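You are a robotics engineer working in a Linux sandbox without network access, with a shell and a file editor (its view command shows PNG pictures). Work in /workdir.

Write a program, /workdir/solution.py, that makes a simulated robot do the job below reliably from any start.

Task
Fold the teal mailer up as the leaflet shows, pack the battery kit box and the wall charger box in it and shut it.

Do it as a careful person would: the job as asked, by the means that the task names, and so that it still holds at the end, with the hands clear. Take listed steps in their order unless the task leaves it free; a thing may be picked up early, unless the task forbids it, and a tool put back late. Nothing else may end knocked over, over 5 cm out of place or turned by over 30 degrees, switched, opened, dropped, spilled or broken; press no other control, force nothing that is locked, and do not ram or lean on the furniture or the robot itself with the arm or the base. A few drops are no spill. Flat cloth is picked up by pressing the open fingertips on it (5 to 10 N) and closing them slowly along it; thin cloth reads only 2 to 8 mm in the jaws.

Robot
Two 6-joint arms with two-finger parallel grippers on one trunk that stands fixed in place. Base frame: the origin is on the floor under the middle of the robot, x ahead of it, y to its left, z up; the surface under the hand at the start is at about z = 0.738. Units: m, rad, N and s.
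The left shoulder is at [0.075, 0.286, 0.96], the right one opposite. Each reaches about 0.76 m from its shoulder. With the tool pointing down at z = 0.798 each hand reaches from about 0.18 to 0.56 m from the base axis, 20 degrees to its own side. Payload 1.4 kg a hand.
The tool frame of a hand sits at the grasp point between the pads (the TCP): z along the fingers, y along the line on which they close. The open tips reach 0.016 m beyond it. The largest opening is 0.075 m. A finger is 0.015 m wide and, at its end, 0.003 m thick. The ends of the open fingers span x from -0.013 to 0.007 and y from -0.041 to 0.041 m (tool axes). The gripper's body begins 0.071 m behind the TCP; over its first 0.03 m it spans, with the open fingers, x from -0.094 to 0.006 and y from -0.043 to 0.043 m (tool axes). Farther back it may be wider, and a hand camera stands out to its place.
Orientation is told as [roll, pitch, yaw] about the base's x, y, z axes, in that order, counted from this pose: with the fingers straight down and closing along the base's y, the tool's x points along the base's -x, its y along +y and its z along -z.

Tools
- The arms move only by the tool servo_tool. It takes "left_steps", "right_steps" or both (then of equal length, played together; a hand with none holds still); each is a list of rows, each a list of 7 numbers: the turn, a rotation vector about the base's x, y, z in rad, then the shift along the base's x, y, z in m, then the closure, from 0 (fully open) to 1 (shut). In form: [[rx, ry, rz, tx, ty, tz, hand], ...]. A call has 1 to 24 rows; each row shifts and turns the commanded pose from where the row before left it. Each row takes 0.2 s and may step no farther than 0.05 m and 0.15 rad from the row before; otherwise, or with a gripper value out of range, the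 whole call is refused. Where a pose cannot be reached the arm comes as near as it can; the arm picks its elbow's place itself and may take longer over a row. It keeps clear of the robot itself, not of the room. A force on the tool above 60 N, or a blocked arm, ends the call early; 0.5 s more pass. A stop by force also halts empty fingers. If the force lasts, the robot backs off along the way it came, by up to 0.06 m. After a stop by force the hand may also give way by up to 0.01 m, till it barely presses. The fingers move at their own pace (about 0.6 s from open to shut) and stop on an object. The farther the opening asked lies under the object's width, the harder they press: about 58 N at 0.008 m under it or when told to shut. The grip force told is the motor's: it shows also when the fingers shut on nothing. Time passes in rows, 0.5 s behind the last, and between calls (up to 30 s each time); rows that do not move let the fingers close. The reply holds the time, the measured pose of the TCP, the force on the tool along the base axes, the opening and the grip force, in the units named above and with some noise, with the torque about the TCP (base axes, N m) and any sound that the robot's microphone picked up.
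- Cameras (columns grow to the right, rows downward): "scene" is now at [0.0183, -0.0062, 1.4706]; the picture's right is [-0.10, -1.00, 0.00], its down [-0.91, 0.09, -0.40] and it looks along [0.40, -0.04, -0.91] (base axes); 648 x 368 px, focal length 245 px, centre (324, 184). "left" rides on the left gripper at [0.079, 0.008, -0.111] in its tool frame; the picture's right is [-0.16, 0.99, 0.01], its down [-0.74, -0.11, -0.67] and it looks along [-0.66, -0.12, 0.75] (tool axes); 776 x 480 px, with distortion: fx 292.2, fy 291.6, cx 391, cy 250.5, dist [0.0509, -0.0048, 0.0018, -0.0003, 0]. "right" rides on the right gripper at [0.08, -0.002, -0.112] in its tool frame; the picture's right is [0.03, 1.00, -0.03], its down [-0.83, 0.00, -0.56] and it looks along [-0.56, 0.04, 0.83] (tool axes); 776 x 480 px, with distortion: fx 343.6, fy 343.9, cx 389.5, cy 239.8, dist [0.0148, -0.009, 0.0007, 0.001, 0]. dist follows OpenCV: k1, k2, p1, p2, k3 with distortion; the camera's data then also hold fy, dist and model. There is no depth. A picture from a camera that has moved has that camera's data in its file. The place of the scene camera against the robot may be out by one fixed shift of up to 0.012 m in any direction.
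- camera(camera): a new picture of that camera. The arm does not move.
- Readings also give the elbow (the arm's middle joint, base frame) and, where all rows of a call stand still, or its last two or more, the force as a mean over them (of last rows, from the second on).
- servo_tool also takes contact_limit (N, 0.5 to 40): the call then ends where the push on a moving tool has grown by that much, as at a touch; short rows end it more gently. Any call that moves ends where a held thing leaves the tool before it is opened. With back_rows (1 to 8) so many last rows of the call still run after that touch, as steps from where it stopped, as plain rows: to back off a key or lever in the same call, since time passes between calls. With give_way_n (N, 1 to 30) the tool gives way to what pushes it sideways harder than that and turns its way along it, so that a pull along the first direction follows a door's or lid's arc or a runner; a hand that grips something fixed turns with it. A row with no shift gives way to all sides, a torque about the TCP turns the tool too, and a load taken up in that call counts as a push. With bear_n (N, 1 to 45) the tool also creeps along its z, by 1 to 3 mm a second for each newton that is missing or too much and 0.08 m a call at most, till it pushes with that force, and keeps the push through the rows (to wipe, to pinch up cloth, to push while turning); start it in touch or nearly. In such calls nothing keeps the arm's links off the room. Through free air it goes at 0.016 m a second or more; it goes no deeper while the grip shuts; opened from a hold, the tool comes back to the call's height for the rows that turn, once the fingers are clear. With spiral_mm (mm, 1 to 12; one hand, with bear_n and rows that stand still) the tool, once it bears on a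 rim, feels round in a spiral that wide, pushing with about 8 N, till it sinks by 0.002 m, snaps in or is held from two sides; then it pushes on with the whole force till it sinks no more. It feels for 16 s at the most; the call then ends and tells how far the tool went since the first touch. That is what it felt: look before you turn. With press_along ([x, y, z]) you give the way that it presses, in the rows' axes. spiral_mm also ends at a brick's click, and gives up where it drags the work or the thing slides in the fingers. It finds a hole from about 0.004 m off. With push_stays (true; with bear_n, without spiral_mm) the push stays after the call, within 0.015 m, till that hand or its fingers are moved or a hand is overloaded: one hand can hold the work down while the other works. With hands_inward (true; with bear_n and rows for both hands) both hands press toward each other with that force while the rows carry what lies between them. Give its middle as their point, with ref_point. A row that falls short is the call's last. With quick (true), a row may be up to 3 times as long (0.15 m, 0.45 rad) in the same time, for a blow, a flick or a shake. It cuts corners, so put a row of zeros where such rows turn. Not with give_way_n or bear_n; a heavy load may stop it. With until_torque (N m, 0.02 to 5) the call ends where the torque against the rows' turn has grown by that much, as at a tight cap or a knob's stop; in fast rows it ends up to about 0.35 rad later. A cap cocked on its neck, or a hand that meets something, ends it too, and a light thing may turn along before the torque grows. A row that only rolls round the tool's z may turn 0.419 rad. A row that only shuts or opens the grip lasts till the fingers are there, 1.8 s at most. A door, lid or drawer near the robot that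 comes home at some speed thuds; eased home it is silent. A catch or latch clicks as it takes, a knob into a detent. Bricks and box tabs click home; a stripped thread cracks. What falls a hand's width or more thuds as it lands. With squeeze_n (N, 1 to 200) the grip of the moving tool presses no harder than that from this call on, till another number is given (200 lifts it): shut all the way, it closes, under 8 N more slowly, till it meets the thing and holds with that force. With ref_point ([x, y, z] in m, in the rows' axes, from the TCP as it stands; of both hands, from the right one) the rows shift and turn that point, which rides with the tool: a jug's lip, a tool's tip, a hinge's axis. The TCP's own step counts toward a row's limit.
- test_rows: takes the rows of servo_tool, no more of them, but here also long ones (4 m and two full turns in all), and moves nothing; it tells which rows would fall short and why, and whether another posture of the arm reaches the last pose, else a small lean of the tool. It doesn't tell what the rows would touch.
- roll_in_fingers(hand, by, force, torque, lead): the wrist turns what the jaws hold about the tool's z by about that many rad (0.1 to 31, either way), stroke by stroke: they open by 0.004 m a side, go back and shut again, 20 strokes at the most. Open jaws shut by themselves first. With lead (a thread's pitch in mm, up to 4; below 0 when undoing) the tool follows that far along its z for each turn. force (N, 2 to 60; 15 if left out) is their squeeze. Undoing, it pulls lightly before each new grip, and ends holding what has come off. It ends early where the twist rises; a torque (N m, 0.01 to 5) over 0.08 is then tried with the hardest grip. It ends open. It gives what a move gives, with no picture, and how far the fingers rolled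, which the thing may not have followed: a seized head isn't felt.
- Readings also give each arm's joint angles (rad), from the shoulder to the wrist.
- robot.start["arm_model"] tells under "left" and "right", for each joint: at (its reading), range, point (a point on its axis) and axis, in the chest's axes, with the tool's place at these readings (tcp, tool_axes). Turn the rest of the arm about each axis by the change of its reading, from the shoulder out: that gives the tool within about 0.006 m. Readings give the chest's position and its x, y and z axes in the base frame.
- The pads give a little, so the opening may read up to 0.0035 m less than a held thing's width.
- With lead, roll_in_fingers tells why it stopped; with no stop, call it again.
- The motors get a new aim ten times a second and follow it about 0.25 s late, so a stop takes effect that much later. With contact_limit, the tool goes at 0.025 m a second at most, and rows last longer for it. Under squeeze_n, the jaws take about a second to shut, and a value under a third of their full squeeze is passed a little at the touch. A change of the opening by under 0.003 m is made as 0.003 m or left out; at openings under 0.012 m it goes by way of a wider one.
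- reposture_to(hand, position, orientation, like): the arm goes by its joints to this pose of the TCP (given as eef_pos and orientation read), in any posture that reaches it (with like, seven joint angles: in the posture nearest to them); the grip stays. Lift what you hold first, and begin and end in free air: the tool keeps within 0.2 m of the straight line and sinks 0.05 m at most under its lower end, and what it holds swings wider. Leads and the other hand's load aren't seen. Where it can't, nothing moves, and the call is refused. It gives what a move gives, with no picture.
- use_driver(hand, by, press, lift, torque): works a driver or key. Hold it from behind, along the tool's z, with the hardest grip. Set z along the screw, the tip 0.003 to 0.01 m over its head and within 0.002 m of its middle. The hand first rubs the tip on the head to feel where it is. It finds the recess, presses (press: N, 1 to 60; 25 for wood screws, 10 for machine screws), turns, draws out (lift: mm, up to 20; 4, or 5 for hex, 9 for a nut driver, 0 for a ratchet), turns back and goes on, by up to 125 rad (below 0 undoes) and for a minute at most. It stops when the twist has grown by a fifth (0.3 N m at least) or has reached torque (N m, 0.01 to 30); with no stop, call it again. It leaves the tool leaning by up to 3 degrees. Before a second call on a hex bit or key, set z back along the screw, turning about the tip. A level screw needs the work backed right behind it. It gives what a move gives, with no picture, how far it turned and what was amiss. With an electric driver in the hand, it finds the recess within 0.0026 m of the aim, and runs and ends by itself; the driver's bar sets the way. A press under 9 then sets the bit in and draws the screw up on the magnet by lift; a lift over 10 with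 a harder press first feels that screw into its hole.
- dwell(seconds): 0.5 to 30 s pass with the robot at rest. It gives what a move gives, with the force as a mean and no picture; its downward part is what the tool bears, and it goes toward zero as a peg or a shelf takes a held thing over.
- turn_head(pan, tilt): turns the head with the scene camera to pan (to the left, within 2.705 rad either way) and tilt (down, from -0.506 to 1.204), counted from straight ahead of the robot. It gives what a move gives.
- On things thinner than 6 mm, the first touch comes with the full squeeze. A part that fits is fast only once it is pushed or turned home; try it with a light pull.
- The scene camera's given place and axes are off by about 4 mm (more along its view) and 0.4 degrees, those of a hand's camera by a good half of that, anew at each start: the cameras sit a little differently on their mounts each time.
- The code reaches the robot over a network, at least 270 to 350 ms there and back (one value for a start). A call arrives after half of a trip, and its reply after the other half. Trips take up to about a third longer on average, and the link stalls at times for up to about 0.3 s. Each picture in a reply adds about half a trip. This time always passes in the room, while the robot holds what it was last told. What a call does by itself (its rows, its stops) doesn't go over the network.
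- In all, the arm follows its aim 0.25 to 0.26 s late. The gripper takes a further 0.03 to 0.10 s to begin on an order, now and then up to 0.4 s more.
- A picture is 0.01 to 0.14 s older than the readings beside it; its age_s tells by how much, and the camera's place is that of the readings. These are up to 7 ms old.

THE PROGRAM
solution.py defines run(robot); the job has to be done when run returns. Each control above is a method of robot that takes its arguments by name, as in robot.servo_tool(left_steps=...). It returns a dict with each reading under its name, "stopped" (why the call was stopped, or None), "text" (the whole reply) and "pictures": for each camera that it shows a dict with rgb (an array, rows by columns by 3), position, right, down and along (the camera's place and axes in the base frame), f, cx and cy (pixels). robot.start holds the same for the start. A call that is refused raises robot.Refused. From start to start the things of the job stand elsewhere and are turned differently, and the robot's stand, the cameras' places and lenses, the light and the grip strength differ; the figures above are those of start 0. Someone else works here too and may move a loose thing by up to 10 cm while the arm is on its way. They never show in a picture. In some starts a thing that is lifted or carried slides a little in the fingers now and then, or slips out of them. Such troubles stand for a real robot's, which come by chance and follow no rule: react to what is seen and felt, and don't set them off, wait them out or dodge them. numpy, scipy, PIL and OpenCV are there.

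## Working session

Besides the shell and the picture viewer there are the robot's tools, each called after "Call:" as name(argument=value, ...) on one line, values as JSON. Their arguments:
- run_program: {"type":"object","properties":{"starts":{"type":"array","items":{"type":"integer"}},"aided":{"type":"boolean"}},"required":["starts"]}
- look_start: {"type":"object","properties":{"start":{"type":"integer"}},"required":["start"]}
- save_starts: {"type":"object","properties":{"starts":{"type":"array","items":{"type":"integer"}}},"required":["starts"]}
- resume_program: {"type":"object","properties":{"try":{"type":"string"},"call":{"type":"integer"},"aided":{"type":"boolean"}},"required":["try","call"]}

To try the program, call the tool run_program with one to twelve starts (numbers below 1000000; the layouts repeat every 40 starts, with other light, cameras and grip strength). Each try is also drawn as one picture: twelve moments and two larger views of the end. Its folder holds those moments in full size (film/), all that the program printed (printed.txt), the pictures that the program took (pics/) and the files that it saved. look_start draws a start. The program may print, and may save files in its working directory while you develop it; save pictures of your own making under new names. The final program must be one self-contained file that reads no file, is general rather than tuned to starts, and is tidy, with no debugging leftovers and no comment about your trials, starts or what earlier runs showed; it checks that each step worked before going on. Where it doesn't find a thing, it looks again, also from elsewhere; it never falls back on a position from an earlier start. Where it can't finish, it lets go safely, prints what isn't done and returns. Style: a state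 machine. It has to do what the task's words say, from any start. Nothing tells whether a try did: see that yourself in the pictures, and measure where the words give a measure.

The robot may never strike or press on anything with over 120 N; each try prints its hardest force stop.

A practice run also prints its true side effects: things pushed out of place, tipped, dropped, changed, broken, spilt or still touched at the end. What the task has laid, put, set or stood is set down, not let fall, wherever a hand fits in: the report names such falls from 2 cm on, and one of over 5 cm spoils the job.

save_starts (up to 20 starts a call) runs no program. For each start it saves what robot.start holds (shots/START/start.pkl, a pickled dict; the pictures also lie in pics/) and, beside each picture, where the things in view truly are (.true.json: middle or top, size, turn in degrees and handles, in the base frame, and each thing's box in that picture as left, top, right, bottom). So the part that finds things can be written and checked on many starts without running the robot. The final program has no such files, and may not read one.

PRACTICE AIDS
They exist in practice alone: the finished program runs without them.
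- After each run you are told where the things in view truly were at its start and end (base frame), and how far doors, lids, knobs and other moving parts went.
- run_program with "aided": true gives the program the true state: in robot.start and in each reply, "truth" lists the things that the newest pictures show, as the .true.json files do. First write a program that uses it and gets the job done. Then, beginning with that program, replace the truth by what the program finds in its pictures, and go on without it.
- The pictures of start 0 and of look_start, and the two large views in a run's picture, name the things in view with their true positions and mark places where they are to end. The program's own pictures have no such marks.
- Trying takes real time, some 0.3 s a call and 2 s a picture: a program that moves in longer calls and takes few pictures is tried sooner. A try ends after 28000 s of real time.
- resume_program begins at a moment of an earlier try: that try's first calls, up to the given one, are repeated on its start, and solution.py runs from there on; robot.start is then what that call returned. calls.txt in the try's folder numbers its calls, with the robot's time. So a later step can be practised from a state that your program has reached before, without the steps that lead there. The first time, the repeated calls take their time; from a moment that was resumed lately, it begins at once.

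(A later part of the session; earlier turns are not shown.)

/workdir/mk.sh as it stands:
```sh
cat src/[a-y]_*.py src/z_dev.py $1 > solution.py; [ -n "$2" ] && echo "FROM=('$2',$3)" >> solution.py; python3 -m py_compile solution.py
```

```bash
cd /workdir && sed -n 260,500p src/h_folds.py
```

```text
def twist_front_ear(m, pick, hand, goal=158):
    """Take the ear from above and turn it in; the hand keeps the limp wall in place."""
    ear, tilt, first = hand + " front ear", pick(0, 15), max(m.angles[hand + " front ear"], pick(15, 15))

    def stop(angle, opening, wall=84.0, facing=None, **changes):
        now = m.bent({ear: angle, "front": wall})
        turn = rotv((wall - 90) * DEG * EY) @ attitude(SIDE[hand] * (90 - (facing or angle)), tilt)
        tips = pose(now.point(ear, -111, SIDE[hand] * 146), m.level @ turn)
        return Stop(tips, opening, mailer=now, touch=(ear, "front"), **changes)

    around, sprung = stop(m.angles[ear], 40, m.angles["front"], first), stop(92, 36)
    return [around.shifted(0.035 * EZ, exact=True), around, replace(around, opening=0, pause=2),
            *(stop(angle, 0) for angle in np.linspace(first, goal, 7)[:-1]), stop(goal, 0, pause=4),
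            stop(125, 0), stop(92, 0), sprung, sprung.shifted(0.035 * EZ, mailer=m.bent({ear: kept(goal)}))]


def crease_back_ear(m, pick, hand, goal=155):
    """The hand keeps outside the wing until it is in front of it. The limp wall is first drawn upright and then pushed back."""
    turns = (0, -2, 8, 59), (45, -15, 17, 62), (88, -15, 47, 17), (150, 52, 27, -42)
    knots = [(angle, 109, 152, pick(heading, 25), pick(tilt, 10), pick(roll, 12)) for angle, heading, tilt, roll in turns]
    return push_over(m, hand + " back ear", hand + " back ear", knots, goal, 0.04, hand, (pick(15, 20), 28),
                     {"back": lambda a: np.interp(a, [60, 90, 150], [82, 78, 68]) - m.angles["back"]})


def lift_side(m, pick, hand):
    outer, top, inner = side_parts(hand)[:3]
    x, side = pick(0, 8), SIDE[hand]
    return lift_edge(lambda a: m.bent({outer: 0, top: 0.4 * a, inner: 0.6 * a}), inner, (x, side * 250), (x, side * 181),
                     -14, 1, 2.8, 54, pick, hand)


def pull_side(m, pick, hand):
    """Take an inner wall that stands up by itself and draw the outer wall off the table with it."""
    outer, top, inner = side_parts(hand)[:3]
    up, crest, over = (m.angles[name] for name in (outer, top, inner))
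    return twist(m, hand, inner, (pick(0, 25), 232), m.bent({outer: 0, top: 0, inner: 90}), (0, pick(20, 25), 0),
                 [{outer: angle, top: share * crest, inner: share * over}
                  for angle, share in ((up, 1), (45, 0.5), (65, 0.25), (86, 0), (65, 0.2), (45, 0.4))])


def side_parts(side):
    return [f"{side} {name}" for name in ("outer", "top", "inner", "front ear", "back ear")]


def latch(m, hand, x, tilt):
    """Squeeze the doubled wall shut; then one fingertip keeps its foot in place while the palm presses the tabs home."""
    def stop(z, opening, force=0.0, roll=0.0, **changes):
        tips = tips_at(m, hand, m.point("base", x, SIDE[hand] * (105 - 0.5 * roll), z), 0, tilt, roll)
        return Stop(tips, opening, force * m.vector("base", 0.15, 0, -1), m, (*side_parts(hand), "base", "table", "front"),
                    side_parts(hand), speed=0.05, at=(0.008, 0, -0.087), **changes)

    return [stop(12, 20, 3), stop(12, 0, 3, pause=3, then="ratchet"), stop(13, 12.5, pause=2), stop(7, 12.5, 3, -5),
            stop(6, 12.5, 40, -5, pause=4, then="press_home"), stop(13, 16), stop(14, 44), stop(95, 44)]


def fold_side(m, pick, hand):
    """Stand the side up with shut fingers near its top; then one finger rolls the inner wall over while the other backs the outer."""
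    outer, top, inner = side_parts(hand)[:3]
    side, x, first, last, lean = SIDE[hand], pick(12, 8), pick(18, 25), pick(34, 2), pick(55, 8)
    touch = (outer, top, inner, hand + " front ear", hand + " back ear", "table")

    def shape(up, over):
        return m.bent({outer: up, top: (crest := np.interp(over, [0, 45, 90, 145, 180], [0, 20, 55, 78, 85])), inner: over - crest})

    def pushed(up, over, y, force, opening=0.0, roll=lean, **changes):
        now = shape(up, over)
        tips = tips_at(m, hand, now.point(inner, x, side * y), 0, np.interp(up, [0, 90], [first, last]), roll, -opening / 2)
        tips = against(now, inner, -1, tips, opening)
        tips[2, 3] = max(tips[2, 3], m.place[2, 3] + 0.002)
        return Stop(tips, opening, now.vector(inner, 0, 0, force), now, touch, speed=0.06, **changes)

    def pinched(over, back, front, up=90, **changes):
        now = shape(up, over)
        a, b = now.point(outer, x, side * back, np.interp(over, [115, 145], [-4.5, -1.5])), now.point(inner, x, side * front, -1.5)
        tips = tips_at(m, hand, (a + b) / 2, 0, last, np.arcsin(unit(b - a)[2]) / DEG)
        return Stop(tips, np.linalg.norm(b - a) / MM, -3 * EZ, now, touch, speed=0.05, **changes)

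    up, over = m.angles[outer], m.angles[top] + m.angles[inner]
    if over > 60:
        around = pinched(over, 140, 225, up)
        around.force, around.opening = (0, 0, 0), min(around.opening + 10, WIDE)
        begin = [around.shifted(-back * around.pose[:3, 2], exact=back == 0.015) for back in (0.05, 0.015, 0)]
        begin.append(pinched(max(over - 10, 95), 138, 227, (up + 86) / 2))
    else:
        under = pushed(up, over, 238, 0, exact=True)
        under.pose[2, 3] = max(m.place[2, 3] + 0.0015, under.pose[2, 3] - 0.01)
        before = under.shifted(m.vector("base", 0, side * 0.026, 0))
        begin = [before.shifted(0.03 * EZ, exact=False), before, under, pushed(0, 44, 228, 1),
                 pushed(0, 56, 201, 2), *(pushed(angle, 52, 201, 2.5) for angle in (20, 42, 64)),
                 pushed(83, 50, 202, 2.5, 0, 50), pushed(85, 52, 213, 2, 38, 50),
                 pushed(87, 62, 227, 2, 70, 48, then="check_hold"), pushed(89, 80, 227, 2, 70, 42)]
    return [*begin, pinched(105, 135, 230, 86), pinched(125, 131, 235, 86), pinched(140, 127, 240, 88),
            pinched(150, 123, 244, pause=1), *latch(shape(90, 180), hand, x, last)]


def hold_wall(m, pick, hand):
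    """Pinch the finished side wall and press it onto the table."""
    tips = tips_at(m, hand, m.point("base", pick(-30, 18), SIDE[hand] * 105, pick(42, 10)), 0, pick(25, 25), 0)
    around = Stop(tips, 32, mailer=m, touch=side_parts(hand))
    shut = replace(around, opening=4, clasp=around.touch)
    return [around.shifted(0.05 * EZ), around, shut, replace(shut, force=-12 * EZ)]


def lean_lid(m, pick, hand):
    """Push back a lid that hangs over the box."""
    x, y, turn = pick(240, 15), SIDE[hand] * pick(60, 30), (pick(90, 40), pick(30, 25), pick(-35, 20))

    def stop(lid, force=0.0):
        now = m.bent({"lid": lid})
        tips = against(now, "lid", 1, tips_at(m, hand, now.point("lid", x, y), *turn), also=["flap"])
        return Stop(tips, 0, now.vector("lid", 0, 0, -force), now, ("lid", "flap"))

    first, last, off = stop(m.angles["lid"]), stop(-5), m.vector("base", -0.02, 0, 0)
    return [first.shifted(off), first, stop(-8, 1), stop(-20, 2), last, last.shifted(off)]


def twist(m, hand, panel, spot, upright, turn, states):
    """Pinch a panel at a spot, lead it through the states and let go. The turn is the hand's in the upright state."""
    spot = spot[0], SIDE[hand] * spot[1]
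    hold = inv(upright.frames[panel]) @ tips_at(m, hand, upright.point(panel, *spot), *turn)
    shut = [Stop(now.frames[panel] @ hold, 0, mailer=now, touch=(panel,)) for now in map(m.bent, states)]
    around = shut[0].shifted(m.point(panel, *spot) - shut[0].pose[:3, 3], opening=40, mailer=m)
    end = replace(shut[-1], opening=36)
    farthest = max(shut, key=lambda stop: stop.mailer.angles[panel])
    farthest.pause = 4
    return [around.shifted(-0.035 * around.pose[:3, 2], exact=True), around, replace(around, opening=0, pause=2), *shut,
            end, end.shifted(-0.035 * end.pose[:3, 2])]


def twist_wing(m, pick, hand):
    wing, lid = hand + " wing", pick(3, 8)
    return twist(m, hand, wing, (pick(222, 10), 138), m.bent({wing: 0, "lid": 90 - m.angles["back"]}),
                 (90, pick(50, 20), 0), [{wing: angle, "lid": lid} for angle in (pick(20, 12), 45, 70, 90, 108, 80, 55)])


def twist_flap(m, pick, hand, goal=138):
    """Turn the flap as far as the wrist goes; from there the upper fingertip alone pushes it on."""
    lean, y = pick(-8, 12), pick(42, 35)
    states = (3, pick(22, 10)), (0, 45), (lean / 2, 65), (lean, 85), (lean, 100)
    *turned, last = twist(m, hand, "flap", (309, y), m.bent({"flap": 0, "lid": 90 - m.angles["back"]}),
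                          (90, pick(25, 35), 0), [{"lid": lid, "flap": flap} for lid, flap in states])[:-2]

    def pushed(angle, force, opening=40, lid=lean, **changes):
        now = m.bent({"lid": lid, "flap": angle})
        tips = pose(now.point("flap", 309, SIDE[hand] * y, -1.5), last.pose[:3, :3]) @ pose([0, SIDE[hand] * -opening / 2 * MM, 0])
        return Stop(against(now, "flap", -1, tips, opening, finger=SIDE[hand]), opening, now.vector("flap", 0.3 * force, 0, force),
                    now, ("flap",), speed=0.05, **changes)

    sprung = pushed(kept(goal), 0, lid=2)
    return [*turned, replace(last, pause=0), pushed(102, 4, 16), pushed(108, 4), pushed(goal - 14, 4.5), pushed(goal, 5, exact=True),
            pushed(105, 1, lid=lean / 2), sprung, sprung.shifted(-0.045 * last.pose[:3, 2])]


def lead_wings(m, pick, hand):
    """Together with the other hand: press the wings in and bring the lid down till they are between the side walls."""
    wing, inboard, tilts = hand + " wing", pick(62, 12), (pick(15, 30), pick(35, 30))

    def stop(lid, angle, inward=3.0, down=3.0, **changes):
        now = m.bent({"lid": lid, "left wing": angle, "right wing": angle})
        return astride(now, hand, ("lid", 254, inboard), (wing, 233, 130), np.interp(lid, [0, 60], tilts),
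                       force=now.vector(wing, 0, 0, inward) - down * EZ, touch=(wing, "flap", "lid"), **changes)

    lid, away = m.angles["lid"], m.vector("base", 0, SIDE[hand], 1)
    first, last = stop(lid, m.angles[wing], 0, 0), stop(65, 89, 0, 0)
    return [first.shifted(0.025 * away), first.shifted(0.008 * away, exact=True), first, stop(lid + 3, 80, 1.5),
            stop(lid + 8, 102), stop(22, 102), stop(36, 102), stop(50, 100), stop(65, 98), last,
            last.shifted(0.03 * away)]


def hold_rim(m, pick, hand):
    """Press on the top of the side wall, next to the wing."""
    tips = tips_at(m, hand, m.point("base", pick(15, 15), SIDE[hand] * 102.5, 72), pick(0, 30), pick(20, 25), pick(38, 12))
    down = Stop(tips, mailer=m, touch=(*side_parts(hand), hand + " wing", "lid"), speed=0.05)
    return [down.shifted(m.vector("base", 0, SIDE[hand] * 0.025, 0.025)),
            down.shifted(m.vector("base", 0, SIDE[hand] * 0.002, 0.008), exact=True), down, replace(down, force=-16 * EZ)]


def tuck_flap(m, pick, hand):
    """One finger bends the flap in while the other brings the lid down and presses it shut."""
    y, tilt, shut = pick(10, 35), pick(25, 25), 180 - m.angles["back"]

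    def stop(above, flap, inward=0.0, down=0.0, **changes):
        return astride(m.bent({"lid": shut - above, "flap": flap}), hand, ("flap", 308, y), ("lid", 238, y), tilt,
                       force=m.vector("base", inward, 0, -down), **changes)

    def pressed(above, force=0.0, **changes):
        now = m.bent({"lid": shut - above, "flap": 95})
        tips = tips_at(m, hand, now.point("lid", 238, SIDE[hand] * y, -1.5), 90, tilt, -8 - above, 27)
        return Stop(against(now, "lid", -1, tips, 54, finger=SIDE[hand]), 54, -force * EZ, now, ("lid", "flap", "front"),
                    speed=0.05, **changes)

    # Only friction holds the lid down, and it may spring up meanwhile.
    above, flap = min(shut - m.angles["lid"], 43), m.angles["flap"]
    sprung, last = stop(60, flap), pressed(0)
    return [sprung.shifted(0.025 * EZ), sprung, stop(above + 3, flap, then="steady"), stop(above, flap + 3, 0, 1),
            stop(41, 100, 2, 2), stop(39, 119, 4, 3, then="steady"), stop(31, 119, 4, 3.5, then="steady"),
            stop(22, 117, 4, 3.5), pressed(14, 3), pressed(7, 5),
            pressed(0, 10, pause=3), last, last.shifted(0.04 * EZ)]


def lift_lid(m, pick, hand, goal=38):
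    """Raise the lid again with one finger under the edge of its flap."""
    y, tilt, roll = SIDE[hand] * pick(25, 35), pick(22, 25), pick(-45, 10)

    def stop(lid, under, force=0.0, **changes):
        now = m.bent({"lid": lid})
        tips = tips_at(m, hand, now.point("flap", 327, y, 1.5), 90, tilt, roll, -WIDE / 2) @ pose(under * MM * EZ)
        return Stop(tips, WIDE, force * EZ, now, ("flap",), speed=0.05, **changes)

    lid, below = m.angles["lid"], m.vector("base", -0.008, 0, -0.008)
    return [stop(lid, -30).shifted(below), stop(lid, -8, exact=True).shifted(below), stop(lid, 18).shifted(below),
            *(stop(angle, 18, 1.5) for angle in np.linspace(lid, goal, 4)), stop(goal, -25)]


def shift_carton(m, goal, packing, carton, pick, hand):
    """Go down beside a box, and later down to its goal. The hand heads along their x; to pack, it leans back from the lid."""
    tilt, height = pick(33, 7) if packing else pick(15, 40), 0.09 if m.contains(goal[:3, 3]) else 0.035
    low = max(0.005 + 0.005 * np.sin(abs(tilt) * DEG), carton.size[2] - 0.017)
    hold = pose([0.006 * np.tan(tilt * DEG) - 0.003, 0, low], attitude(0, tilt))
    around = Stop(carton.place @ hold, WIDE, mailer=m, touch=(carton.name, "table"), speed=0.06)
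    there = replace(around, pose=goal @ hold, opening=carton.size[1] / MM + 8, touch=(*CARTONS, *NAMES, "table"))
    return [around.shifted(0.05 * EZ), around.shifted(0.032 * EZ, exact=True), replace(around, exact=True),
            there.shifted(height * EZ), there]


def draw_carton(m, goal, carton, pick, hand):
    """Hook both fingertips over the far edge of a box that lies too far off for a grip, and draw it nearer."""
    far = far_side(carton, hand)
    hold = pose(carton.size * (far / 2 + EZ), attitude(np.arctan2(far[1], far[0]) / DEG, pick(32, 20))) @ pose([-0.006, 0, 0.011])
    opening, beyond = 0.5 * (carton.size[1::-1] @ np.abs(far[:2])) / MM, pose(0.007 * far)

    def stop(u, off=np.eye(4), force=(0, 0, 0)):
        return Stop(blend(carton.place, goal, u) @ off @ hold, opening, force, m, (carton.name, "table"), speed=0.05)

    first, last, pull = stop(0, beyond), stop(1, beyond), unit(goal[:3, 3] - carton.place[:3, 3]) - EZ
    return [first.shifted(0.045 * EZ), first.shifted(0.02 * EZ, exact=True), replace(first, then="steady"),
            *(stop(u, force=pull) for u in (0, 0.5, 1)), last, last.shifted(0.045 * EZ)]
```

```bash
cd /workdir && cat src/e_rig.py src/z_dev.py; cat exp/f0.py exp/w2.py exp/w3.py exp/t1.py; cat sm.sh lg.sh st.sh
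```

```text
# ---------------------------------------------------------------- the robot as a whole

class Trouble(Exception):
    """A step did not work out."""


def attitude(heading, tilt=0.0, roll=0.0):
    """A hand's turn, in degrees: its body lies towards the heading from its tips; tilt swings the tips that way."""
    return rotv(heading * DEG * EZ) @ rotv(roll * DEG * EX) @ rotv(-tilt * DEG * EY) @ TOOL_DOWN


@dataclass
class Stop:
    """A pose of the fingertips on a path, the opening (mm) and push (N) there, and what the mailer does then.

    The fingers may touch and clasp what is named. The push acts at a point told from the fingertips."""
    pose: np.ndarray
    opening: float = 0.0
    force: tuple = (0.0, 0.0, 0.0)
    mailer: Mailer = None
    touch: tuple = ()
    clasp: tuple = ()
    speed: float = 0.08
    pause: int = 0
    exact: bool = False
    then: str = None
    held: bool = True
    at: tuple = (0.0, 0.0, 0.0)

    def shifted(self, by, **changes):
        return replace(self, pose=pose(by) @ self.pose, **changes)

    def rows_from(self, last):
        shift, turn = gap(last.pose, self.pose)
        return 1 + int(max(np.linalg.norm(shift) / (0.2 * self.speed), np.linalg.norm(turn) / min(0.1, 1.5 * self.speed),
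                           np.linalg.norm(np.subtract(self.force, last.force)) / min(4, 80 * self.speed),
                           abs(self.opening - last.opening) / 8 * (self.speed < 0.07)))


class Rig:
    """Moves the fingertips to true poses and takes pictures."""

    def __init__(self, robot):
        self.robot = robot
        self.arms = {hand: Arm(robot.start, hand) for hand in HANDS}
        self.scene_fix = np.eye(4)
        self.clicks = 0

    def call(self, name, **arguments):
        try:
            reply = getattr(self.robot, name)(**arguments)
        except self.robot.Refused as refusal:
            raise Trouble(f"a call was refused: {refusal}") from refusal
        for arm in self.arms.values():
            arm.take(reply)
        self.clicks += sum(line.count("click") for line in reply["text"].split("\n") if line.startswith("heard"))
        return reply

    def look(self, name):
        view = View(name, self.robot.camera(camera=name)["pictures"][name])
        if name == "scene":
            view.pose = view.pose @ self.scene_fix
        else:
            arm = self.arms[name]
            arm.q = arm.solve_read(view.pose @ inv(arm.mount), arm.q)
            view.pose = arm.true_camera(arm.q, arm.way)
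            doubt = np.interp(len(arm.sightings), [0, 1, 5, 7], [6, 3.5, 2.5, 1])
            view.cov = np.diag(np.repeat([0.003, 0.012], 3) * doubt) ** 2
        for hand, arm in self.arms.items():
            balls = arm.balls(arm.q, arm.width / MM)
            view.hide(np.vstack([balls[:2 * len(FINGER) + 25], balls[-6:]]) if hand == name else balls)
        return view

    def send(self, aims, **options):
        """Send one call's worth of aims. Gives how many are done, and why the call was cut short if it was."""
        rows, passed, ends = {hand: [] for hand in aims}, {hand: [] for hand in aims}, [0]
        count = len(next(iter(aims.values())))
        for k in range(int(np.ceil(count / np.ceil(count / 22)))):
            gaps = {hand: gap(self.arms[hand].aim, aims[hand][k][0]) for hand in aims}
            pieces = 1 + int(max(max(np.linalg.norm(shift) / 0.048, np.linalg.norm(turn) / 0.145)
                                 for shift, turn in gaps.values()))
            if k and ends[-1] + pieces > 24:
                break
            ends.append(ends[-1] + pieces)
            for hand, (shift, turn) in gaps.items():
                arm, (aim, opening) = self.arms[hand], aims[hand][k]
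                rows[hand] += [np.r_[turn / pieces, shift / pieces, np.clip(1 - opening / WIDE, 0, 1)].tolist()] * pieces
                passed[hand] += [blend(arm.aim, aim, (piece + 1) / pieces) for piece in range(pieces)]
                arm.aim = aim
        reply = self.call("servo_tool", **{hand + "_steps": rows[hand] for hand in aims}, **options)
        why = reply["stopped"] or next((line for line in reply["text"].split("\n") if "out of reach" in line), None)
        if not why:
            return len(ends) - 1, None
        row = re.search(r"row (\d+)", why)
        row = np.clip(int(row[1]) if row else 1, 1, ends[-1])
        for hand, arm in self.arms.items():
            if reply["stopped"] or hand + " hand out of reach" in reply["text"]:
                arm.aim, arm.aim_known = read_pose(reply, hand), False
            elif hand in aims:
                arm.aim, arm.aim_known = passed[hand][row - 1], False
        return int(np.searchsorted(ends, row)) - 1, why

    def play(self, aims, **options):
        """Go through lists of aims. Card that slips from the fingers, or a row a little short, is no reason to stop."""
        hitches, carrying = 0, any(self.arms[hand].cargo for hand in aims)
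        while any(aims.values()):
            done, why = self.send(aims, **options)
            if why:
                hitches += 1
                short = re.search(r"short by ([\d.]+) m", why)
                done += hitches * bool(short)
                if hitches > 8 or not (float(short[1]) < 0.05 if short else "left the tool" in why and not carrying):
                    raise Trouble(why)
            aims = {hand: rest[done:] for hand, rest in aims.items()}

    def fix_aim(self, hand):
        """After a call that was cut short, tell the robot the hand's aim anew."""
        arm = self.arms[hand]
        turn = Rotation.from_matrix(arm.aim[:3, :3] @ TOOL_DOWN).as_euler("xyz")
        if arm.aim_known and np.linalg.norm(gap(arm.tip, arm.goal)[0]) < 0.01:
            return
        with suppress(Trouble):
            self.call("reposture_to", hand=hand, position=arm.aim[:3, 3].tolist(), orientation=turn.tolist(),
                      like=np.insert(arm.aim_q, 2, 0).tolist())
            arm.aim_known = True

    def move(self, paths, **options):
        """Lead the fingertips along straight lines through stops; the hands pass their k-th stops together."""
        arms = {hand: self.arms[hand] for hand in paths}
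        last = {hand: Stop(arm.goal, arm.opening, arm.push) for hand, arm in arms.items()}
        rows, first = {hand: [] for hand in paths}, {hand: arm.opening for hand, arm in arms.items()}
        for stops in zip(*paths.values()):
            stops = dict(zip(paths, stops))
            count = max(stops[hand].rows_from(last[hand]) for hand in paths)
            for hand, arm in arms.items():
                a, b = last[hand], stops[hand]
                arm.push_at = b.at
                for u in np.arange(1, count + 1) / count:
                    arm.push = (1 - u) * np.asarray(a.force) + u * np.asarray(b.force)
                    arm.opening = (1 - u) * a.opening + u * b.opening
                    rows[hand].append(arm.row_to(arm.solve(blend(a.pose, b.pose, u), arm.goal_q)[0]))
                rows[hand] += [arm.row_to(arm.goal_q)] * max(stop.pause for stop in stops.values())
            last = stops
        if any(opening != first[hand] for hand in paths for _, opening in rows[hand]):
            # The fingers answer about a row sooner than the arm.
            for hand in paths:
                aims, openings = zip(*rows[hand])
                rows[hand] = list(zip(aims + aims[-1:], (first[hand],) + openings))
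        self.play(rows, **options)

    def settle(self, hands, within=0.0012, tries=3):
        """Trim the aims until the fingertips rest where they should."""
        for _ in range(tries):
            rows = {}
            for hand in hands:
                arm = self.arms[hand]
                if np.linalg.norm(gap(arm.tip, arm.goal)[0]) > within:
                    goal = arm.goal_q
                    short = goal - arm.q
                    arm.trim += 0.8 * short * (short * arm.way > 0)
                    arm.trim += 0.5 * short * (short * arm.way <= 0)
                    arm.goal_q = goal - short * (np.abs(short) > 0.002)
                    rows[hand] = [arm.row_to(goal)]
            if not rows:
                return
            self.play(rows)

    def arrive(self, hand):
        self.settle([hand], tries=1)
        shift = gap(self.arms[hand].tip, self.arms[hand].goal)[0]
        if np.linalg.norm(shift) > 0.009 and self.arms[hand].force @ unit(shift) < -4:
            raise Trouble("something is in the way of the fingers")
        self.settle([hand], tries=2)

    def steady(self, hand, stop):
        self.settle([hand], 0.002)

    def check_hold(self, hand, stop):
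        if np.linalg.norm(gap(self.arms[hand].tip, stop.pose)[0]) > 0.022:
            raise Trouble("the finger has slipped off the card")

    def check_pinch(self, hand, stop):
        if self.arms[hand].width < 0.0008:
            raise Trouble("the fingers have missed the card")

    def press_on(self, hand, within=0.0012, tries=5):
        """Push harder until the fingertips have got as far as they should against what resists them."""
        arm = self.arms[hand]
        way = unit(arm.push)
        for _ in range(tries):
            short = gap(arm.tip, arm.goal)[0] @ way
            if short < within:
                return
            stiffness = 1 / (way @ arm.compliance() @ way)
            self.move({hand: [Stop(arm.goal, arm.opening, arm.push + min(3.0, 0.3 + stiffness * short) * way)]})

    def slide(self, paths):
        """Drag what the hands hold along these stops, and pull harder at the end until it has come all the way."""
        arms = {hand: self.arms[hand] for hand in paths}
        offsets = {hand: gap(arm.tip, arm.goal)[0] for hand, arm in arms.items()}
        self.move(paths)
        for _ in range(4):
            shorts = {hand: (gap(arm.tip, arm.goal)[0] - offsets[hand]) * [1, 1, 0] for hand, arm in arms.items()}
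            if max(map(np.linalg.norm, shorts.values())) < 0.004:
                return
            self.move({hand: [Stop(arm.goal, arm.opening, arm.push + np.clip(200 * shorts[hand], -1.5, 1.5), pause=1)]
                       for hand, arm in arms.items()})

    def ratchet(self, hand, stop):
        """Squeeze again and again until the doubled wall is as thin as it should be."""
        arm, stop = self.arms[hand], replace(stop, speed=0.08)
        for _ in range(8):
            if arm.width > 0.0105:
                self.move({hand: [replace(stop, opening=arm.width / MM + 7, pause=1), stop]})
        if arm.width < 0.005:
            raise Trouble("the side wall has slipped from the fingers")

    def press_home(self, hand, stop):
        """Press as hard as the robot allows, with the fingers loose and rocked against the wall by turns, until the tabs click."""
        arm = self.arms[hand]
        for rock in (-4, 2, -5, 4, -3, 5, -4):
            more = np.clip(49 + 4 * (rock < 0) - np.linalg.norm(arm.force), -4, min(8, 64 - np.linalg.norm(arm.push)))
            rocked = pose(stop.at, rotv(SIDE[hand] * rock * DEG * stop.pose[0, :3])) @ pose(np.negative(stop.at))
            self.move({hand: [replace(stop, pose=stop.pose @ rocked, opening=stop.opening + 4 * (rock < 0),
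                                      force=arm.push + more * unit(arm.push))]})
            if self.clicks and rock > 0:
                return

    def relax(self, holder=None):
        """Let the arms rest where they are and open the fingers; only a hand that holds the mailer down goes on doing so."""
        for hand, arm in self.arms.items():
            arm.push, arm.trim, arm.goal_q = -10.0 * (hand == holder) * EZ, np.zeros(6), arm.q
            if not arm.cargo and arm.width > 0.001 and hand != holder:
                arm.opening = np.clip(arm.width / MM + 12, 44, WIDE)
        self.play({hand: [arm.row_to(arm.q)] * 3 for hand, arm in self.arms.items()}, squeeze_n=200)

    def open_to(self, hand, opening, **options):
        if opening != self.arms[hand].opening:
            self.arms[hand].opening = opening
            self.play({hand: [(self.arms[hand].aim, opening)]}, **options)

    def swing(self, routes):
        """Go by the joints through these lists of joint angles, all hands in the same time."""
        ways, lengths = {}, {}
        for hand, route in routes.items():
            arm = self.arms[hand]
            knots = [arm.goal_q, *route]
            ways[hand] = np.vstack([knots[0]] + [np.linspace(a, b, 9)[1:] for a, b in zip(knots, knots[1:])])
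            poses = [arm.chain(q)[0] for q in ways[hand]]
            lengths[hand] = np.cumsum([0] + [max(np.linalg.norm(shift) / 0.04, np.linalg.norm(turn) / 0.13, 1e-6)
                                             for shift, turn in map(gap, poses, poses[1:])])
        sizes = np.r_[0.3, np.ones(int(max(length[-1] for length in lengths.values()))), 0.5, 0.2, 0.06]
        rows = {}
        for hand, length in lengths.items():
            arm, rows[hand] = self.arms[hand], []
            for u in np.cumsum(sizes) / sizes.sum() * length[-1]:
                arm.trim *= 0.7
                rows[hand].append(arm.row_to(np.array([np.interp(u, length, joint) for joint in ways[hand].T])))
        self.play(rows)
        for hand in routes:
            self.arms[hand].learn_lag()

import pickle, time, os, traceback, glob, hashlib
np.set_printoptions(precision=1, suppress=True, linewidth=200)
TRUE={n:'teal mailer '+{'front':'front wall','back':'back wall','flap':'tuck flap'}.get(n,n.replace('wing','lid wing').replace('outer','outer wall').replace('inner','inner wall').replace('top','wall top')) for n in PANELS if n!='base'}
SHORT={n:{'lid':'lid','flap':'flap'}.get(n,''.join(w[0] if w in HANDS else w[0].upper() for w in n.split())) for n in TRUE}
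def log(*a,end='\n'):
    with open('log.txt','a') as f: f.write(' '.join(map(str,a))+end)
def key_of(r): return hashlib.md5(repr([r.get(k) for k in ('left_eef_pos','right_eef_pos','left_joint angles','right_joint angles','left_force')]).encode()).hexdigest()[:8]
class Spy:
    def __init__(s, robot, n=0):
        s.r=robot; s.n=n; s.start=robot.start; s.Refused=robot.Refused; s.truth={}; s.note(robot.start); s.last=robot.start; s.t=0
    def note(s, r):
        for t in r.get('truth') or []: s.truth[t['name']]=t; t['n']=s.n
        s.t=r.get('time_s',0)
    def __getattr__(s, name):
        f=getattr(s.r,name)
        def g(**k):
            s.n+=1; r=f(**k); s.last=r
            if name=='camera': s.note(r)
            for l in r['text'].split('\n'):
                if not any(l.startswith(p) for p in ('left_','right_','time_s','chest','head pan','left joints','right joints','taken','stops so far')): log('   [%d] %s'%(s.n,l[:110]))
            return r
        return g
def plain(o):
    if isinstance(o,Spy): return None
    if isinstance(o,Counter): return o
    if isinstance(o,dict): return {k:plain(v) for k,v in o.items()}
    if isinstance(o,list): return [plain(v) for v in o]
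    if isinstance(o,View): return ('__view__',o.name,dict(rgb=o.rgb,f=o.focal[0],fy=o.focal[1],cx=o.centre[0]+.5,cy=o.centre[1]+.5,dist=o.dist,position=o.pose[:3,3],right=o.pose[:3,0],down=o.pose[:3,1],along=o.pose[:3,2]),o.cov,np.packbits(o.free))
    if type(o).__name__ in ('Job','Rig','Arm','Planner','Mailer','Carton','Table'): return ('__obj__',type(o).__name__,plain(o.__dict__))
    return o
def rich(o):
    if isinstance(o,Counter): return o
    if isinstance(o,dict): return {k:rich(v) for k,v in o.items()}
    if isinstance(o,list): return [rich(v) for v in o]
    if isinstance(o,tuple) and o and isinstance(o[0],str):
        if o[0]=='__obj__':
            c=globals()[o[1]]; x=c.__new__(c); x.__dict__.update(rich(o[2])); return Mailer(x.place,x.angles) if c is Mailer else x
        if o[0]=='__view__':
            v=View(o[1],o[2]); v.cov=o[3]; v.free=np.unpackbits(o[4])[:v.free.size].reshape(v.free.shape); return v
    return o
def load(path,robot=None):
    n,st=pickle.load(open(path,'rb')); job=rich(st)
    job.arms=job.planner.arms=job.rig.arms; job.things=job.planner.things
    job.rig.robot=Spy(robot,n) if robot else None
    job.__dict__.setdefault('clicked',set()); job.__dict__.setdefault('holder',None); job.__dict__.setdefault('filled',False)
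    if job.table and not isinstance(job.table.__dict__.get('snags'),dict): job.table.snags={True:Counter(),False:Counter()}
    return job
def ck(run,n=9999): return load([f for f in sorted(glob.glob('/workdir/runs/%s/ck_*.pkl'%(run+'*'*(len(run)==3)))) if int(f[-9:-5])<=n][-1])
def fm(v,k=1000,p=0): return ','.join('%.*f'%(p,x*k) for x in v)
def told(paths): return ' '.join("%s%s%s"%(p.hand[0], str(np.round(p.values).astype(int).tolist()).replace(' ',''), " ".join("%s%d@%d" % (n, l.max() / MM, l.argmax()) for n, l in zip("RMTDO", p.lacks.T) if l.max() > 0.003)) for p in paths)
def hook(cls,name):
    def deco(f):
        old=getattr(cls,name); setattr(cls,name,lambda *a,**k:f(old,*a,**k))
    return deco
def instrument(job):
    S=job.rig.robot; G=globals(); G['print']=log; tr=track_mailer
    def track(views,states):
        t0=time.process_time(); seen=tr(views,states); before,expected=states[0],states[-1]; m=seen.mailer; T={n:S.truth[t]['now'] for n,t in TRUE.items() if t in S.truth and S.truth[t]['n']>S.n-3}
        pickle.dump(plain(dict(views=views,states=list(states),true=T)),open('sight_%04d.pkl'%S.n,'wb'))
        log(' %d saw %.2f'%(S.n,seen.share()),'@%s/%.1f'%(fm(m.place[:2,3]),m.heading/DEG) if np.linalg.norm((spot_of(m)-spot_of(before))*[1,1,.1])>.003 else '','tilt%.1f'%(np.arccos(m.place[2,2])/DEG) if m.place[2,2]<.9997 else '',
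            *['%s=%.0f%s'%(SHORT[n],a,'(%.0f)'%T[n] if abs(T.get(n,a)-a)>3 else '') for n,a in m.angles.items() if abs(a-before.angles[n])>4 or abs(a-expected.angles[n])>8 or abs(T.get(n,a)-a)>6],'%.0fs'%(time.process_time()-t0))
        return seen
    G['track_mailer']=track
    @hook(Worker,'plan')
    def _(old,s,*c,**k):
        t=time.process_time(); name=next(iter(c[0].values())).func.__name__; lim=k.pop('limit',None); p=old(s,*c,limit=9,**k); l=s.planner.lacks_of(p); b=l[-len(p[0].stops):]
        if name not in ('watch','look_at','shift_carton') or l.max()>0.004: log('%d PLAN'%S.n,name,told(p),'B%d@%d'%(b.max()/MM,b.argmax()) if b.max()>.003 else '','%.0fs'%(time.process_time()-t))
        if l.max()>(lim or old.__kwdefaults__['limit']): raise Cramped("there is no room for a motion")
        return p
    @hook(Rig,'move')
    def _(old,s,paths,**k):
        if STEP and WATCH[0]<=S.n<WATCH[1] and len(next(iter(paths.values())))>1:
            for i in range(len(next(iter(paths.values())))): s.move({h:p[i:i+1] for h,p in paths.items()},**k)
            return
        try: old(s,paths,**k)
        finally:
            B=inv(job.mailer.lying().place)
            with open('moves.txt','a') as f: f.write('%d'%S.n+''.join(' |%s %s e%s F%s p%s w%.1f q%.2f'%(h[0],fm((B@a.tip)[:3,3]),fm(B[:3,:3]@gap(a.goal,a.tip)[0],p=1),fm(B[:3,:3]@a.force,1),fm(B[:3,:3]@a.push,1),a.width*1000,a.q[2]) for h,a in s.arms.items() if h in paths or np.any(a.push))+'\n')
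        if WATCH[0]<=S.n<WATCH[1]:
            for c in WATCH[2:]: s.look(c)
            t=S.truth.get('teal mailer back wall'); log('   %d true'%S.n,'@%s/%.0f'%(fm(t['pivot']),np.arctan2(t['axis'][0],-t['axis'][1])/DEG) if t and t['n']>S.n-3 else '',*['%s=%.0f'%(SHORT[n],S.truth[t]['now']) for n,t in TRUE.items() if t in S.truth and S.truth[t]['n']>S.n-3 and abs(S.truth[t]['now']-job.mailer.angles[n])>3])
    @hook(Worker,'spot_cartons')
    def _(old,s,*a):
        was=dict(s.things); r=old(s,*a)
        for c in s.cartons:
            if c.name not in was or np.linalg.norm(gap(c.place,was[c.name].place)[0])>0.006 or abs(np.sin(c.heading-was[c.name].heading))>0.1: log('  box',c.name[0],fm(c.place[:2,3]),'%.0f'%(c.heading/DEG),'was %s %.0f'%(fm(was[c.name].place[:2,3]),was[c.name].heading/DEG) if c.name in was else '')
        return r
    @hook(Arm,'calibrate')
    def _(old,s,*a): s.fit=old(s,*a)
    @hook(Worker,'calibrate')
    def _(old,s):
        old(s); log('cal',*[np.round(a.fit,1) for a in s.arms.values()])
WATCH=(0,0); UNTIL=lambda job:False; SETUP=lambda job:None
def run(robot):
    if robot.start.get('time_s',9)>1:
        f=glob.glob('/workdir/runs/%s/ck_%04d*.pkl'%FROM) or glob.glob('/workdir/runs/%s*/ck_%04d*.pkl'%FROM)
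        job=load(f[-1],robot); log('resumed',f[-1])
    else: job=Job(Spy(robot))
    instrument(job); S=job.rig.robot; saved=S.n; t0=time.time(); r0=job.tries['recovering']
    try:
        SETUP(job)
        while job.state!='done' and not UNTIL(job) and job.tries['recovering']<r0+MOST:
            job.step()
            if S.n>saved:
                saved=S.n; pickle.dump((S.n,plain(job)),open('ck_%04d_.pkl'%S.n,'wb'))
    except Exception: log(traceback.format_exc()[-900:])
    log('END',job.state,S.n,'real %.0f cpu %.0f'%(time.time()-t0,time.process_time()))
MOST=4; STEP=False
MOST=6
MOST=1; STEP=True; WATCH=(168,600,'scene'); UNTIL=lambda job: job.rig.robot.n>170
MOST=3; UNTIL=lambda job: not job.mailer.flat
MOST=1; UNTIL=lambda job: True
def lift2(m,hand,y,tilt,roll,yaw,share,hard,angles,down=3):
    finger=-1; axle=m.point("base",66.4,y,-1); span=m.point('front',-135.5,y,-1)-axle; radius,out=np.linalg.norm(span),unit(span)
    def stop(angle,inward=0.,upward=0.,opening=59.,speed=.05,**c):
        ray,lift=(np.cos(a*DEG)*out+np.sin(a*DEG)*EZ for a in (angle,angle+90))
        tips=tips_at(m,hand,axle+radius*ray+0.1*abs(tilt)*MM*EZ,90-yaw*finger,tilt,(roll-share*angle)*finger,29.5*finger)
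        return Stop(tips,opening,upward*lift-inward*ray,m,speed=speed,**c)
    d=stop(0,opening=WIDE)
    return [d.shifted(.03*EZ),d.shifted(.01*EZ,exact=True),d.shifted(.001*EZ),stop(0,0,-2),stop(0,hard,-down,pause=1),stop(1,hard,1,speed=.02)],[stop(a,hard,min(2.1,.8+a/10)) for a in angles]
def SETUP(job):
    for v in VAR:
        work,holder=job.plan(*pairs(job.mailer,lift_front,hold_back_middle,['left']))
        job.hold(holder); job.approach([work]); h=work.hand; arm=job.arms[h]
        def err(): return np.linalg.norm(gap(arm.tip,arm.goal)[0])/MM
        a,b=lift2(job.mailer.lying(),h,SIDE[h]*work.values[0],*v,range(4,35,3))
        job.follow(replace(work,stops=a),holder=holder); es=[]
        for s in b:
            job.rig.move({h:[s]}); es.append(round(err()))
            if es[-1]>18: break
        log(v,es)
        job.rig.move({h:[replace(s,force=(0,0,0))]+[replace(b[0],force=(0,0,0))]*int(es[-1]<=18)+[a[0]]}); job.let_go(holder)
        if es[-1]<18: return
        job.observe()
        job.mailer=Mailer(job.mailer.lying().place)
VAR=[(8,5,10,0,4),(8,9,10,0,4),(8,5,20,0,4),(8,5,3,0,4),(20,5,10,0,4),(8,5,10,-1,4),(8,5,10,1,4),(8,5,10,0,6.3),(8,5,10,-1,6.3),(8,5,10,1,6.3)]
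# very short: step names, lacks, results and troubles
sh lg.sh "$@" | sed 's/\([lr]\)\[[-0-9,]*\]/\1/g; s/ PLAN//; s/> 0\.[89][0-9]/>/g; s/ [0-9]*s\( \|$\)/ /' | grep -v '^ box.*[0-9] $\|^$' | awk '/^==|^!!|^END/{printf "\n%s\n",$0;next}{printf "%s; ",$0}' | sed 's/  */ /g' | grep -v '^$'
for d in "$@"; do for f in runs/$d/log.txt runs/${d}_*/log.txt; do [ -f $f ] || continue; echo "== $f"; sed 's/ [lr][TI]=[-0-9()]*//g; s/  */ /g; s/stopped in row.*the held thing left the tool.*/LEFT/; s/ hand out of reach.*row [0-9]*: / OOR /; s/; the commanded pose.*//; s/ [0-9]s$//; s/^In state /!! /' $f | grep -v "true *$" | grep -v '^cal' | cut -c1-170 | awk '{k=$0; sub(/^ *\[[0-9]*\]/,"",k); if(k==p&&/OOR/)next; p=k; if($2=="saw"){$1="";$2="";printf " >%s",$0}else printf "\n%s",$0}END{print ""}' | sed 's/  */ /g'; done; done
for d in runs/$1*; do (grep " true" $d/log.txt | sed 's/^ *//'; cat $d/moves.txt) | sort -n -s -k1,1 | sed "s/ q[0-9.]*//g; s/|$2 [^|]*//" | awk '/true/{ $1="";$2=""; printf "%s", $0; next}{printf "\n%s",$0}END{print ""}' | grep '|'; done
```

```bash
cd /workdir && echo 'MOST=3' > exp/w3.py && sh mk.sh exp/w3.py 111_start40 449; ls runs/111_start40 | grep ck_ | tr '\n' ' '
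```

```text
ck_0039_.pkl ck_0063_.pkl ck_0076_.pkl ck_0090_.pkl ck_0107_.pkl ck_0143_.pkl ck_0163_.pkl ck_0180_.pkl ck_0198_.pkl ck_0213_.pkl ck_0225_.pkl ck_0240_.pkl ck_0260_.pkl ck_0275_.pkl ck_0295_.pkl ck_0313_.pkl ck_0329_.pkl ck_0347_.pkl ck_0364_.pkl ck_0380_.pkl ck_0394_.pkl ck_0423_.pkl ck_0449_.pkl ck_0463_.pkl ck_0476_.pkl ck_0487_.pkl ck_0500_.pkl ck_0512_.pkl ck_0527_.pkl ck_0533_.pkl 
```

Call:
resume_program(try="111_start40", call=449, aided=true)

```text
start 40: the program ran to its end; ended at 1319 s after 104 calls; force stops 0; side effects: none; picture: runs/123_start40/film.png
truly, at the start (base frame, m): teal mailer middle [0.318, 0.116, 0.74], turned -122.0 degrees; battery kit box middle [0.339, -0.149, 0.747], turned 95.0 degrees; teal mailer inside top [0.321, 0.114, 0.741], turned -122.0 degrees; wall charger box middle [0.273, -0.269, 0.751], turned -31.0 degrees; teal mailer right back ear middle [0.331, -0.051, 0.74], turned to 0.0 degrees (shut 90.0, open 0.0); teal mailer right lid wing middle [0.423, -0.095, 0.74], turned to 0.0 degrees (shut 90.0, open 0.0); teal mailer right inner wall middle [0.202, -0.069, 0.74], turned to 0.0 degrees (shut 90.0, open 0.0); teal mailer right wall top middle [0.222, -0.037, 0.74], turned to 0.0 degrees (shut 90.0, open 0.0); teal mailer right outer wall middle [0.242, -0.005, 0.74], turned to 0.0 degrees (shut 90.0, open 0.0); teal mailer front wall middle [0.233, 0.169, 0.74], turned to 0.0 degrees (shut 90.0, open 0.0); teal mailer back wall middle [0.404, 0.062, 0.74], turned to -0.0 degrees (shut 90.0, open 0.0); teal mailer left outer wall middle [0.394, 0.237, 0.74], turned to 0.0 degrees (shut 90.0, open 0.0); teal mailer left front ear middle [0.305, 0.283, 0.74], turned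 to -0.0 degrees (shut 90.0, open 0.0); teal mailer left wall top middle [0.414, 0.269, 0.74], turned to 0.0 degrees (shut 90.0, open 0.0); teal mailer left back ear middle [0.474, 0.177, 0.74], turned to 0.0 degrees (shut 90.0, open 0.0); teal mailer lid middle [0.488, 0.009, 0.74], turned to -0.0 degrees (shut 90.0, open 0.0)
truly, at the end (base frame, m): teal mailer middle [0.429, 0.005, 0.74], turned -89.0 degrees; battery kit box middle [0.601, -0.292, 0.747], turned 0.0 degrees; teal mailer inside top [0.433, 0.005, 0.741], turned -89.0 degrees; wall charger box middle [0.211, 0.079, 0.751], turned 88.0 degrees; teal mailer left lid wing middle [0.501, 0.128, 0.875], turned to -13.7 degrees (shut 90.0, open 0.0); teal mailer tuck flap middle [0.497, 0.006, 0.97], turned to 0.0 degrees (shut 90.0, open 0.0); teal mailer left wall top middle [0.428, 0.11, 0.809], turned to 92.1 degrees (shut 90.0, open 0.0); teal mailer lid middle [0.496, 0.006, 0.874], turned to 0.6 degrees (shut 90.0, open 0.0); teal mailer left outer wall middle [0.428, 0.113, 0.775], turned to 89.6 degrees (shut 90.0, open 0.0); teal mailer left inner wall middle [0.428, 0.106, 0.775], turned to 87.3 degrees (shut 90.0, open 0.0); teal mailer front wall middle [0.362, 0.004, 0.774], turned to 89.3 degrees (shut 90.0, open 0.0); teal mailer right front ear middle [0.393, -0.101, 0.774], turned to 89.6 degrees (shut 90.0, open 0.0); teal mailer back wall middle [0.496, 0.005, 0.775], turned to 89.2 degrees (shut 90.0, open 0.0); teal mailer right wall top middle [0.43, -0.1, 0.809], turned to 93.3 degrees (shut 90.0, open 0.0); teal mailer right inner wall middle [0.43, -0.097, 0.775], turned to 86.1 degrees (shut 90.0, open 0.0); teal mailer right outer wall middle [0.43, -0.104, 0.775], turned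 to 89.6 degrees (shut 90.0, open 0.0)
truly, parts that move: teal mailer right back ear turns from 90 (shut) to 0 (open) degrees: 0 at the start, -32.5 to 157.2 on the way, 89.6 at the end; teal mailer right lid wing turns from 90 (shut) to 0 (open) degrees: 0 at the start, -6.8 to 8.2 on the way, -6.8 at the end; teal mailer right inner wall turns from 90 (shut) to 0 (open) degrees: 0 at the start, 0 to 123 on the way, 86.1 at the end; teal mailer right wall top turns from 90 (shut) to 0 (open) degrees: 0 at the start, -0.5 to 94.2 on the way, 93.3 at the end; teal mailer right outer wall turns from 90 (shut) to 0 (open) degrees: 0 at the start, -0.4 to 90.4 on the way, 89.6 at the end; teal mailer front wall turns from 90 (shut) to 0 (open) degrees: 0 at the start, 0 to 147.6 on the way, 89.3 at the end; teal mailer back wall turns from 90 (shut) to 0 (open) degrees: -0 at the start, -0 to 149.7 on the way, 89.2 at the end; teal mailer left outer wall turns from 90 (shut) to 0 (open) degrees: 0 at the start, -2 to 90.4 on the way, 89.6 at the end
```

```bash
cd /workdir && sh lg.sh 123
```

```text
== runs/123_start40/log.txt

resumed /workdir/runs/111_start40/ck_0449_.pkl
!! pack: the wall charger box has been moved > 0.80
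 box w 205,70 88 was 262,4 90 > 0.70
497 PLAN draw_carton l[44]R4@5 D10@5
500 PLAN draw_carton l[42]D135@1
!! pack: there is no room for a motion > 0.73 > 0.70
 box w 208,64 89 was 205,71 88
516 PLAN drag l[-30,42,25] > 0.68 @426,-4/0.3
 box w 206,71 88 was 208,64 89
534 PLAN draw_carton l[44]R5@5 D14@5
537 PLAN draw_carton l[44]R5@5 D18@5
!! pack: there is no room for a motion > 0.72 > 0.68
END clear 553 real 185 cpu 18
```

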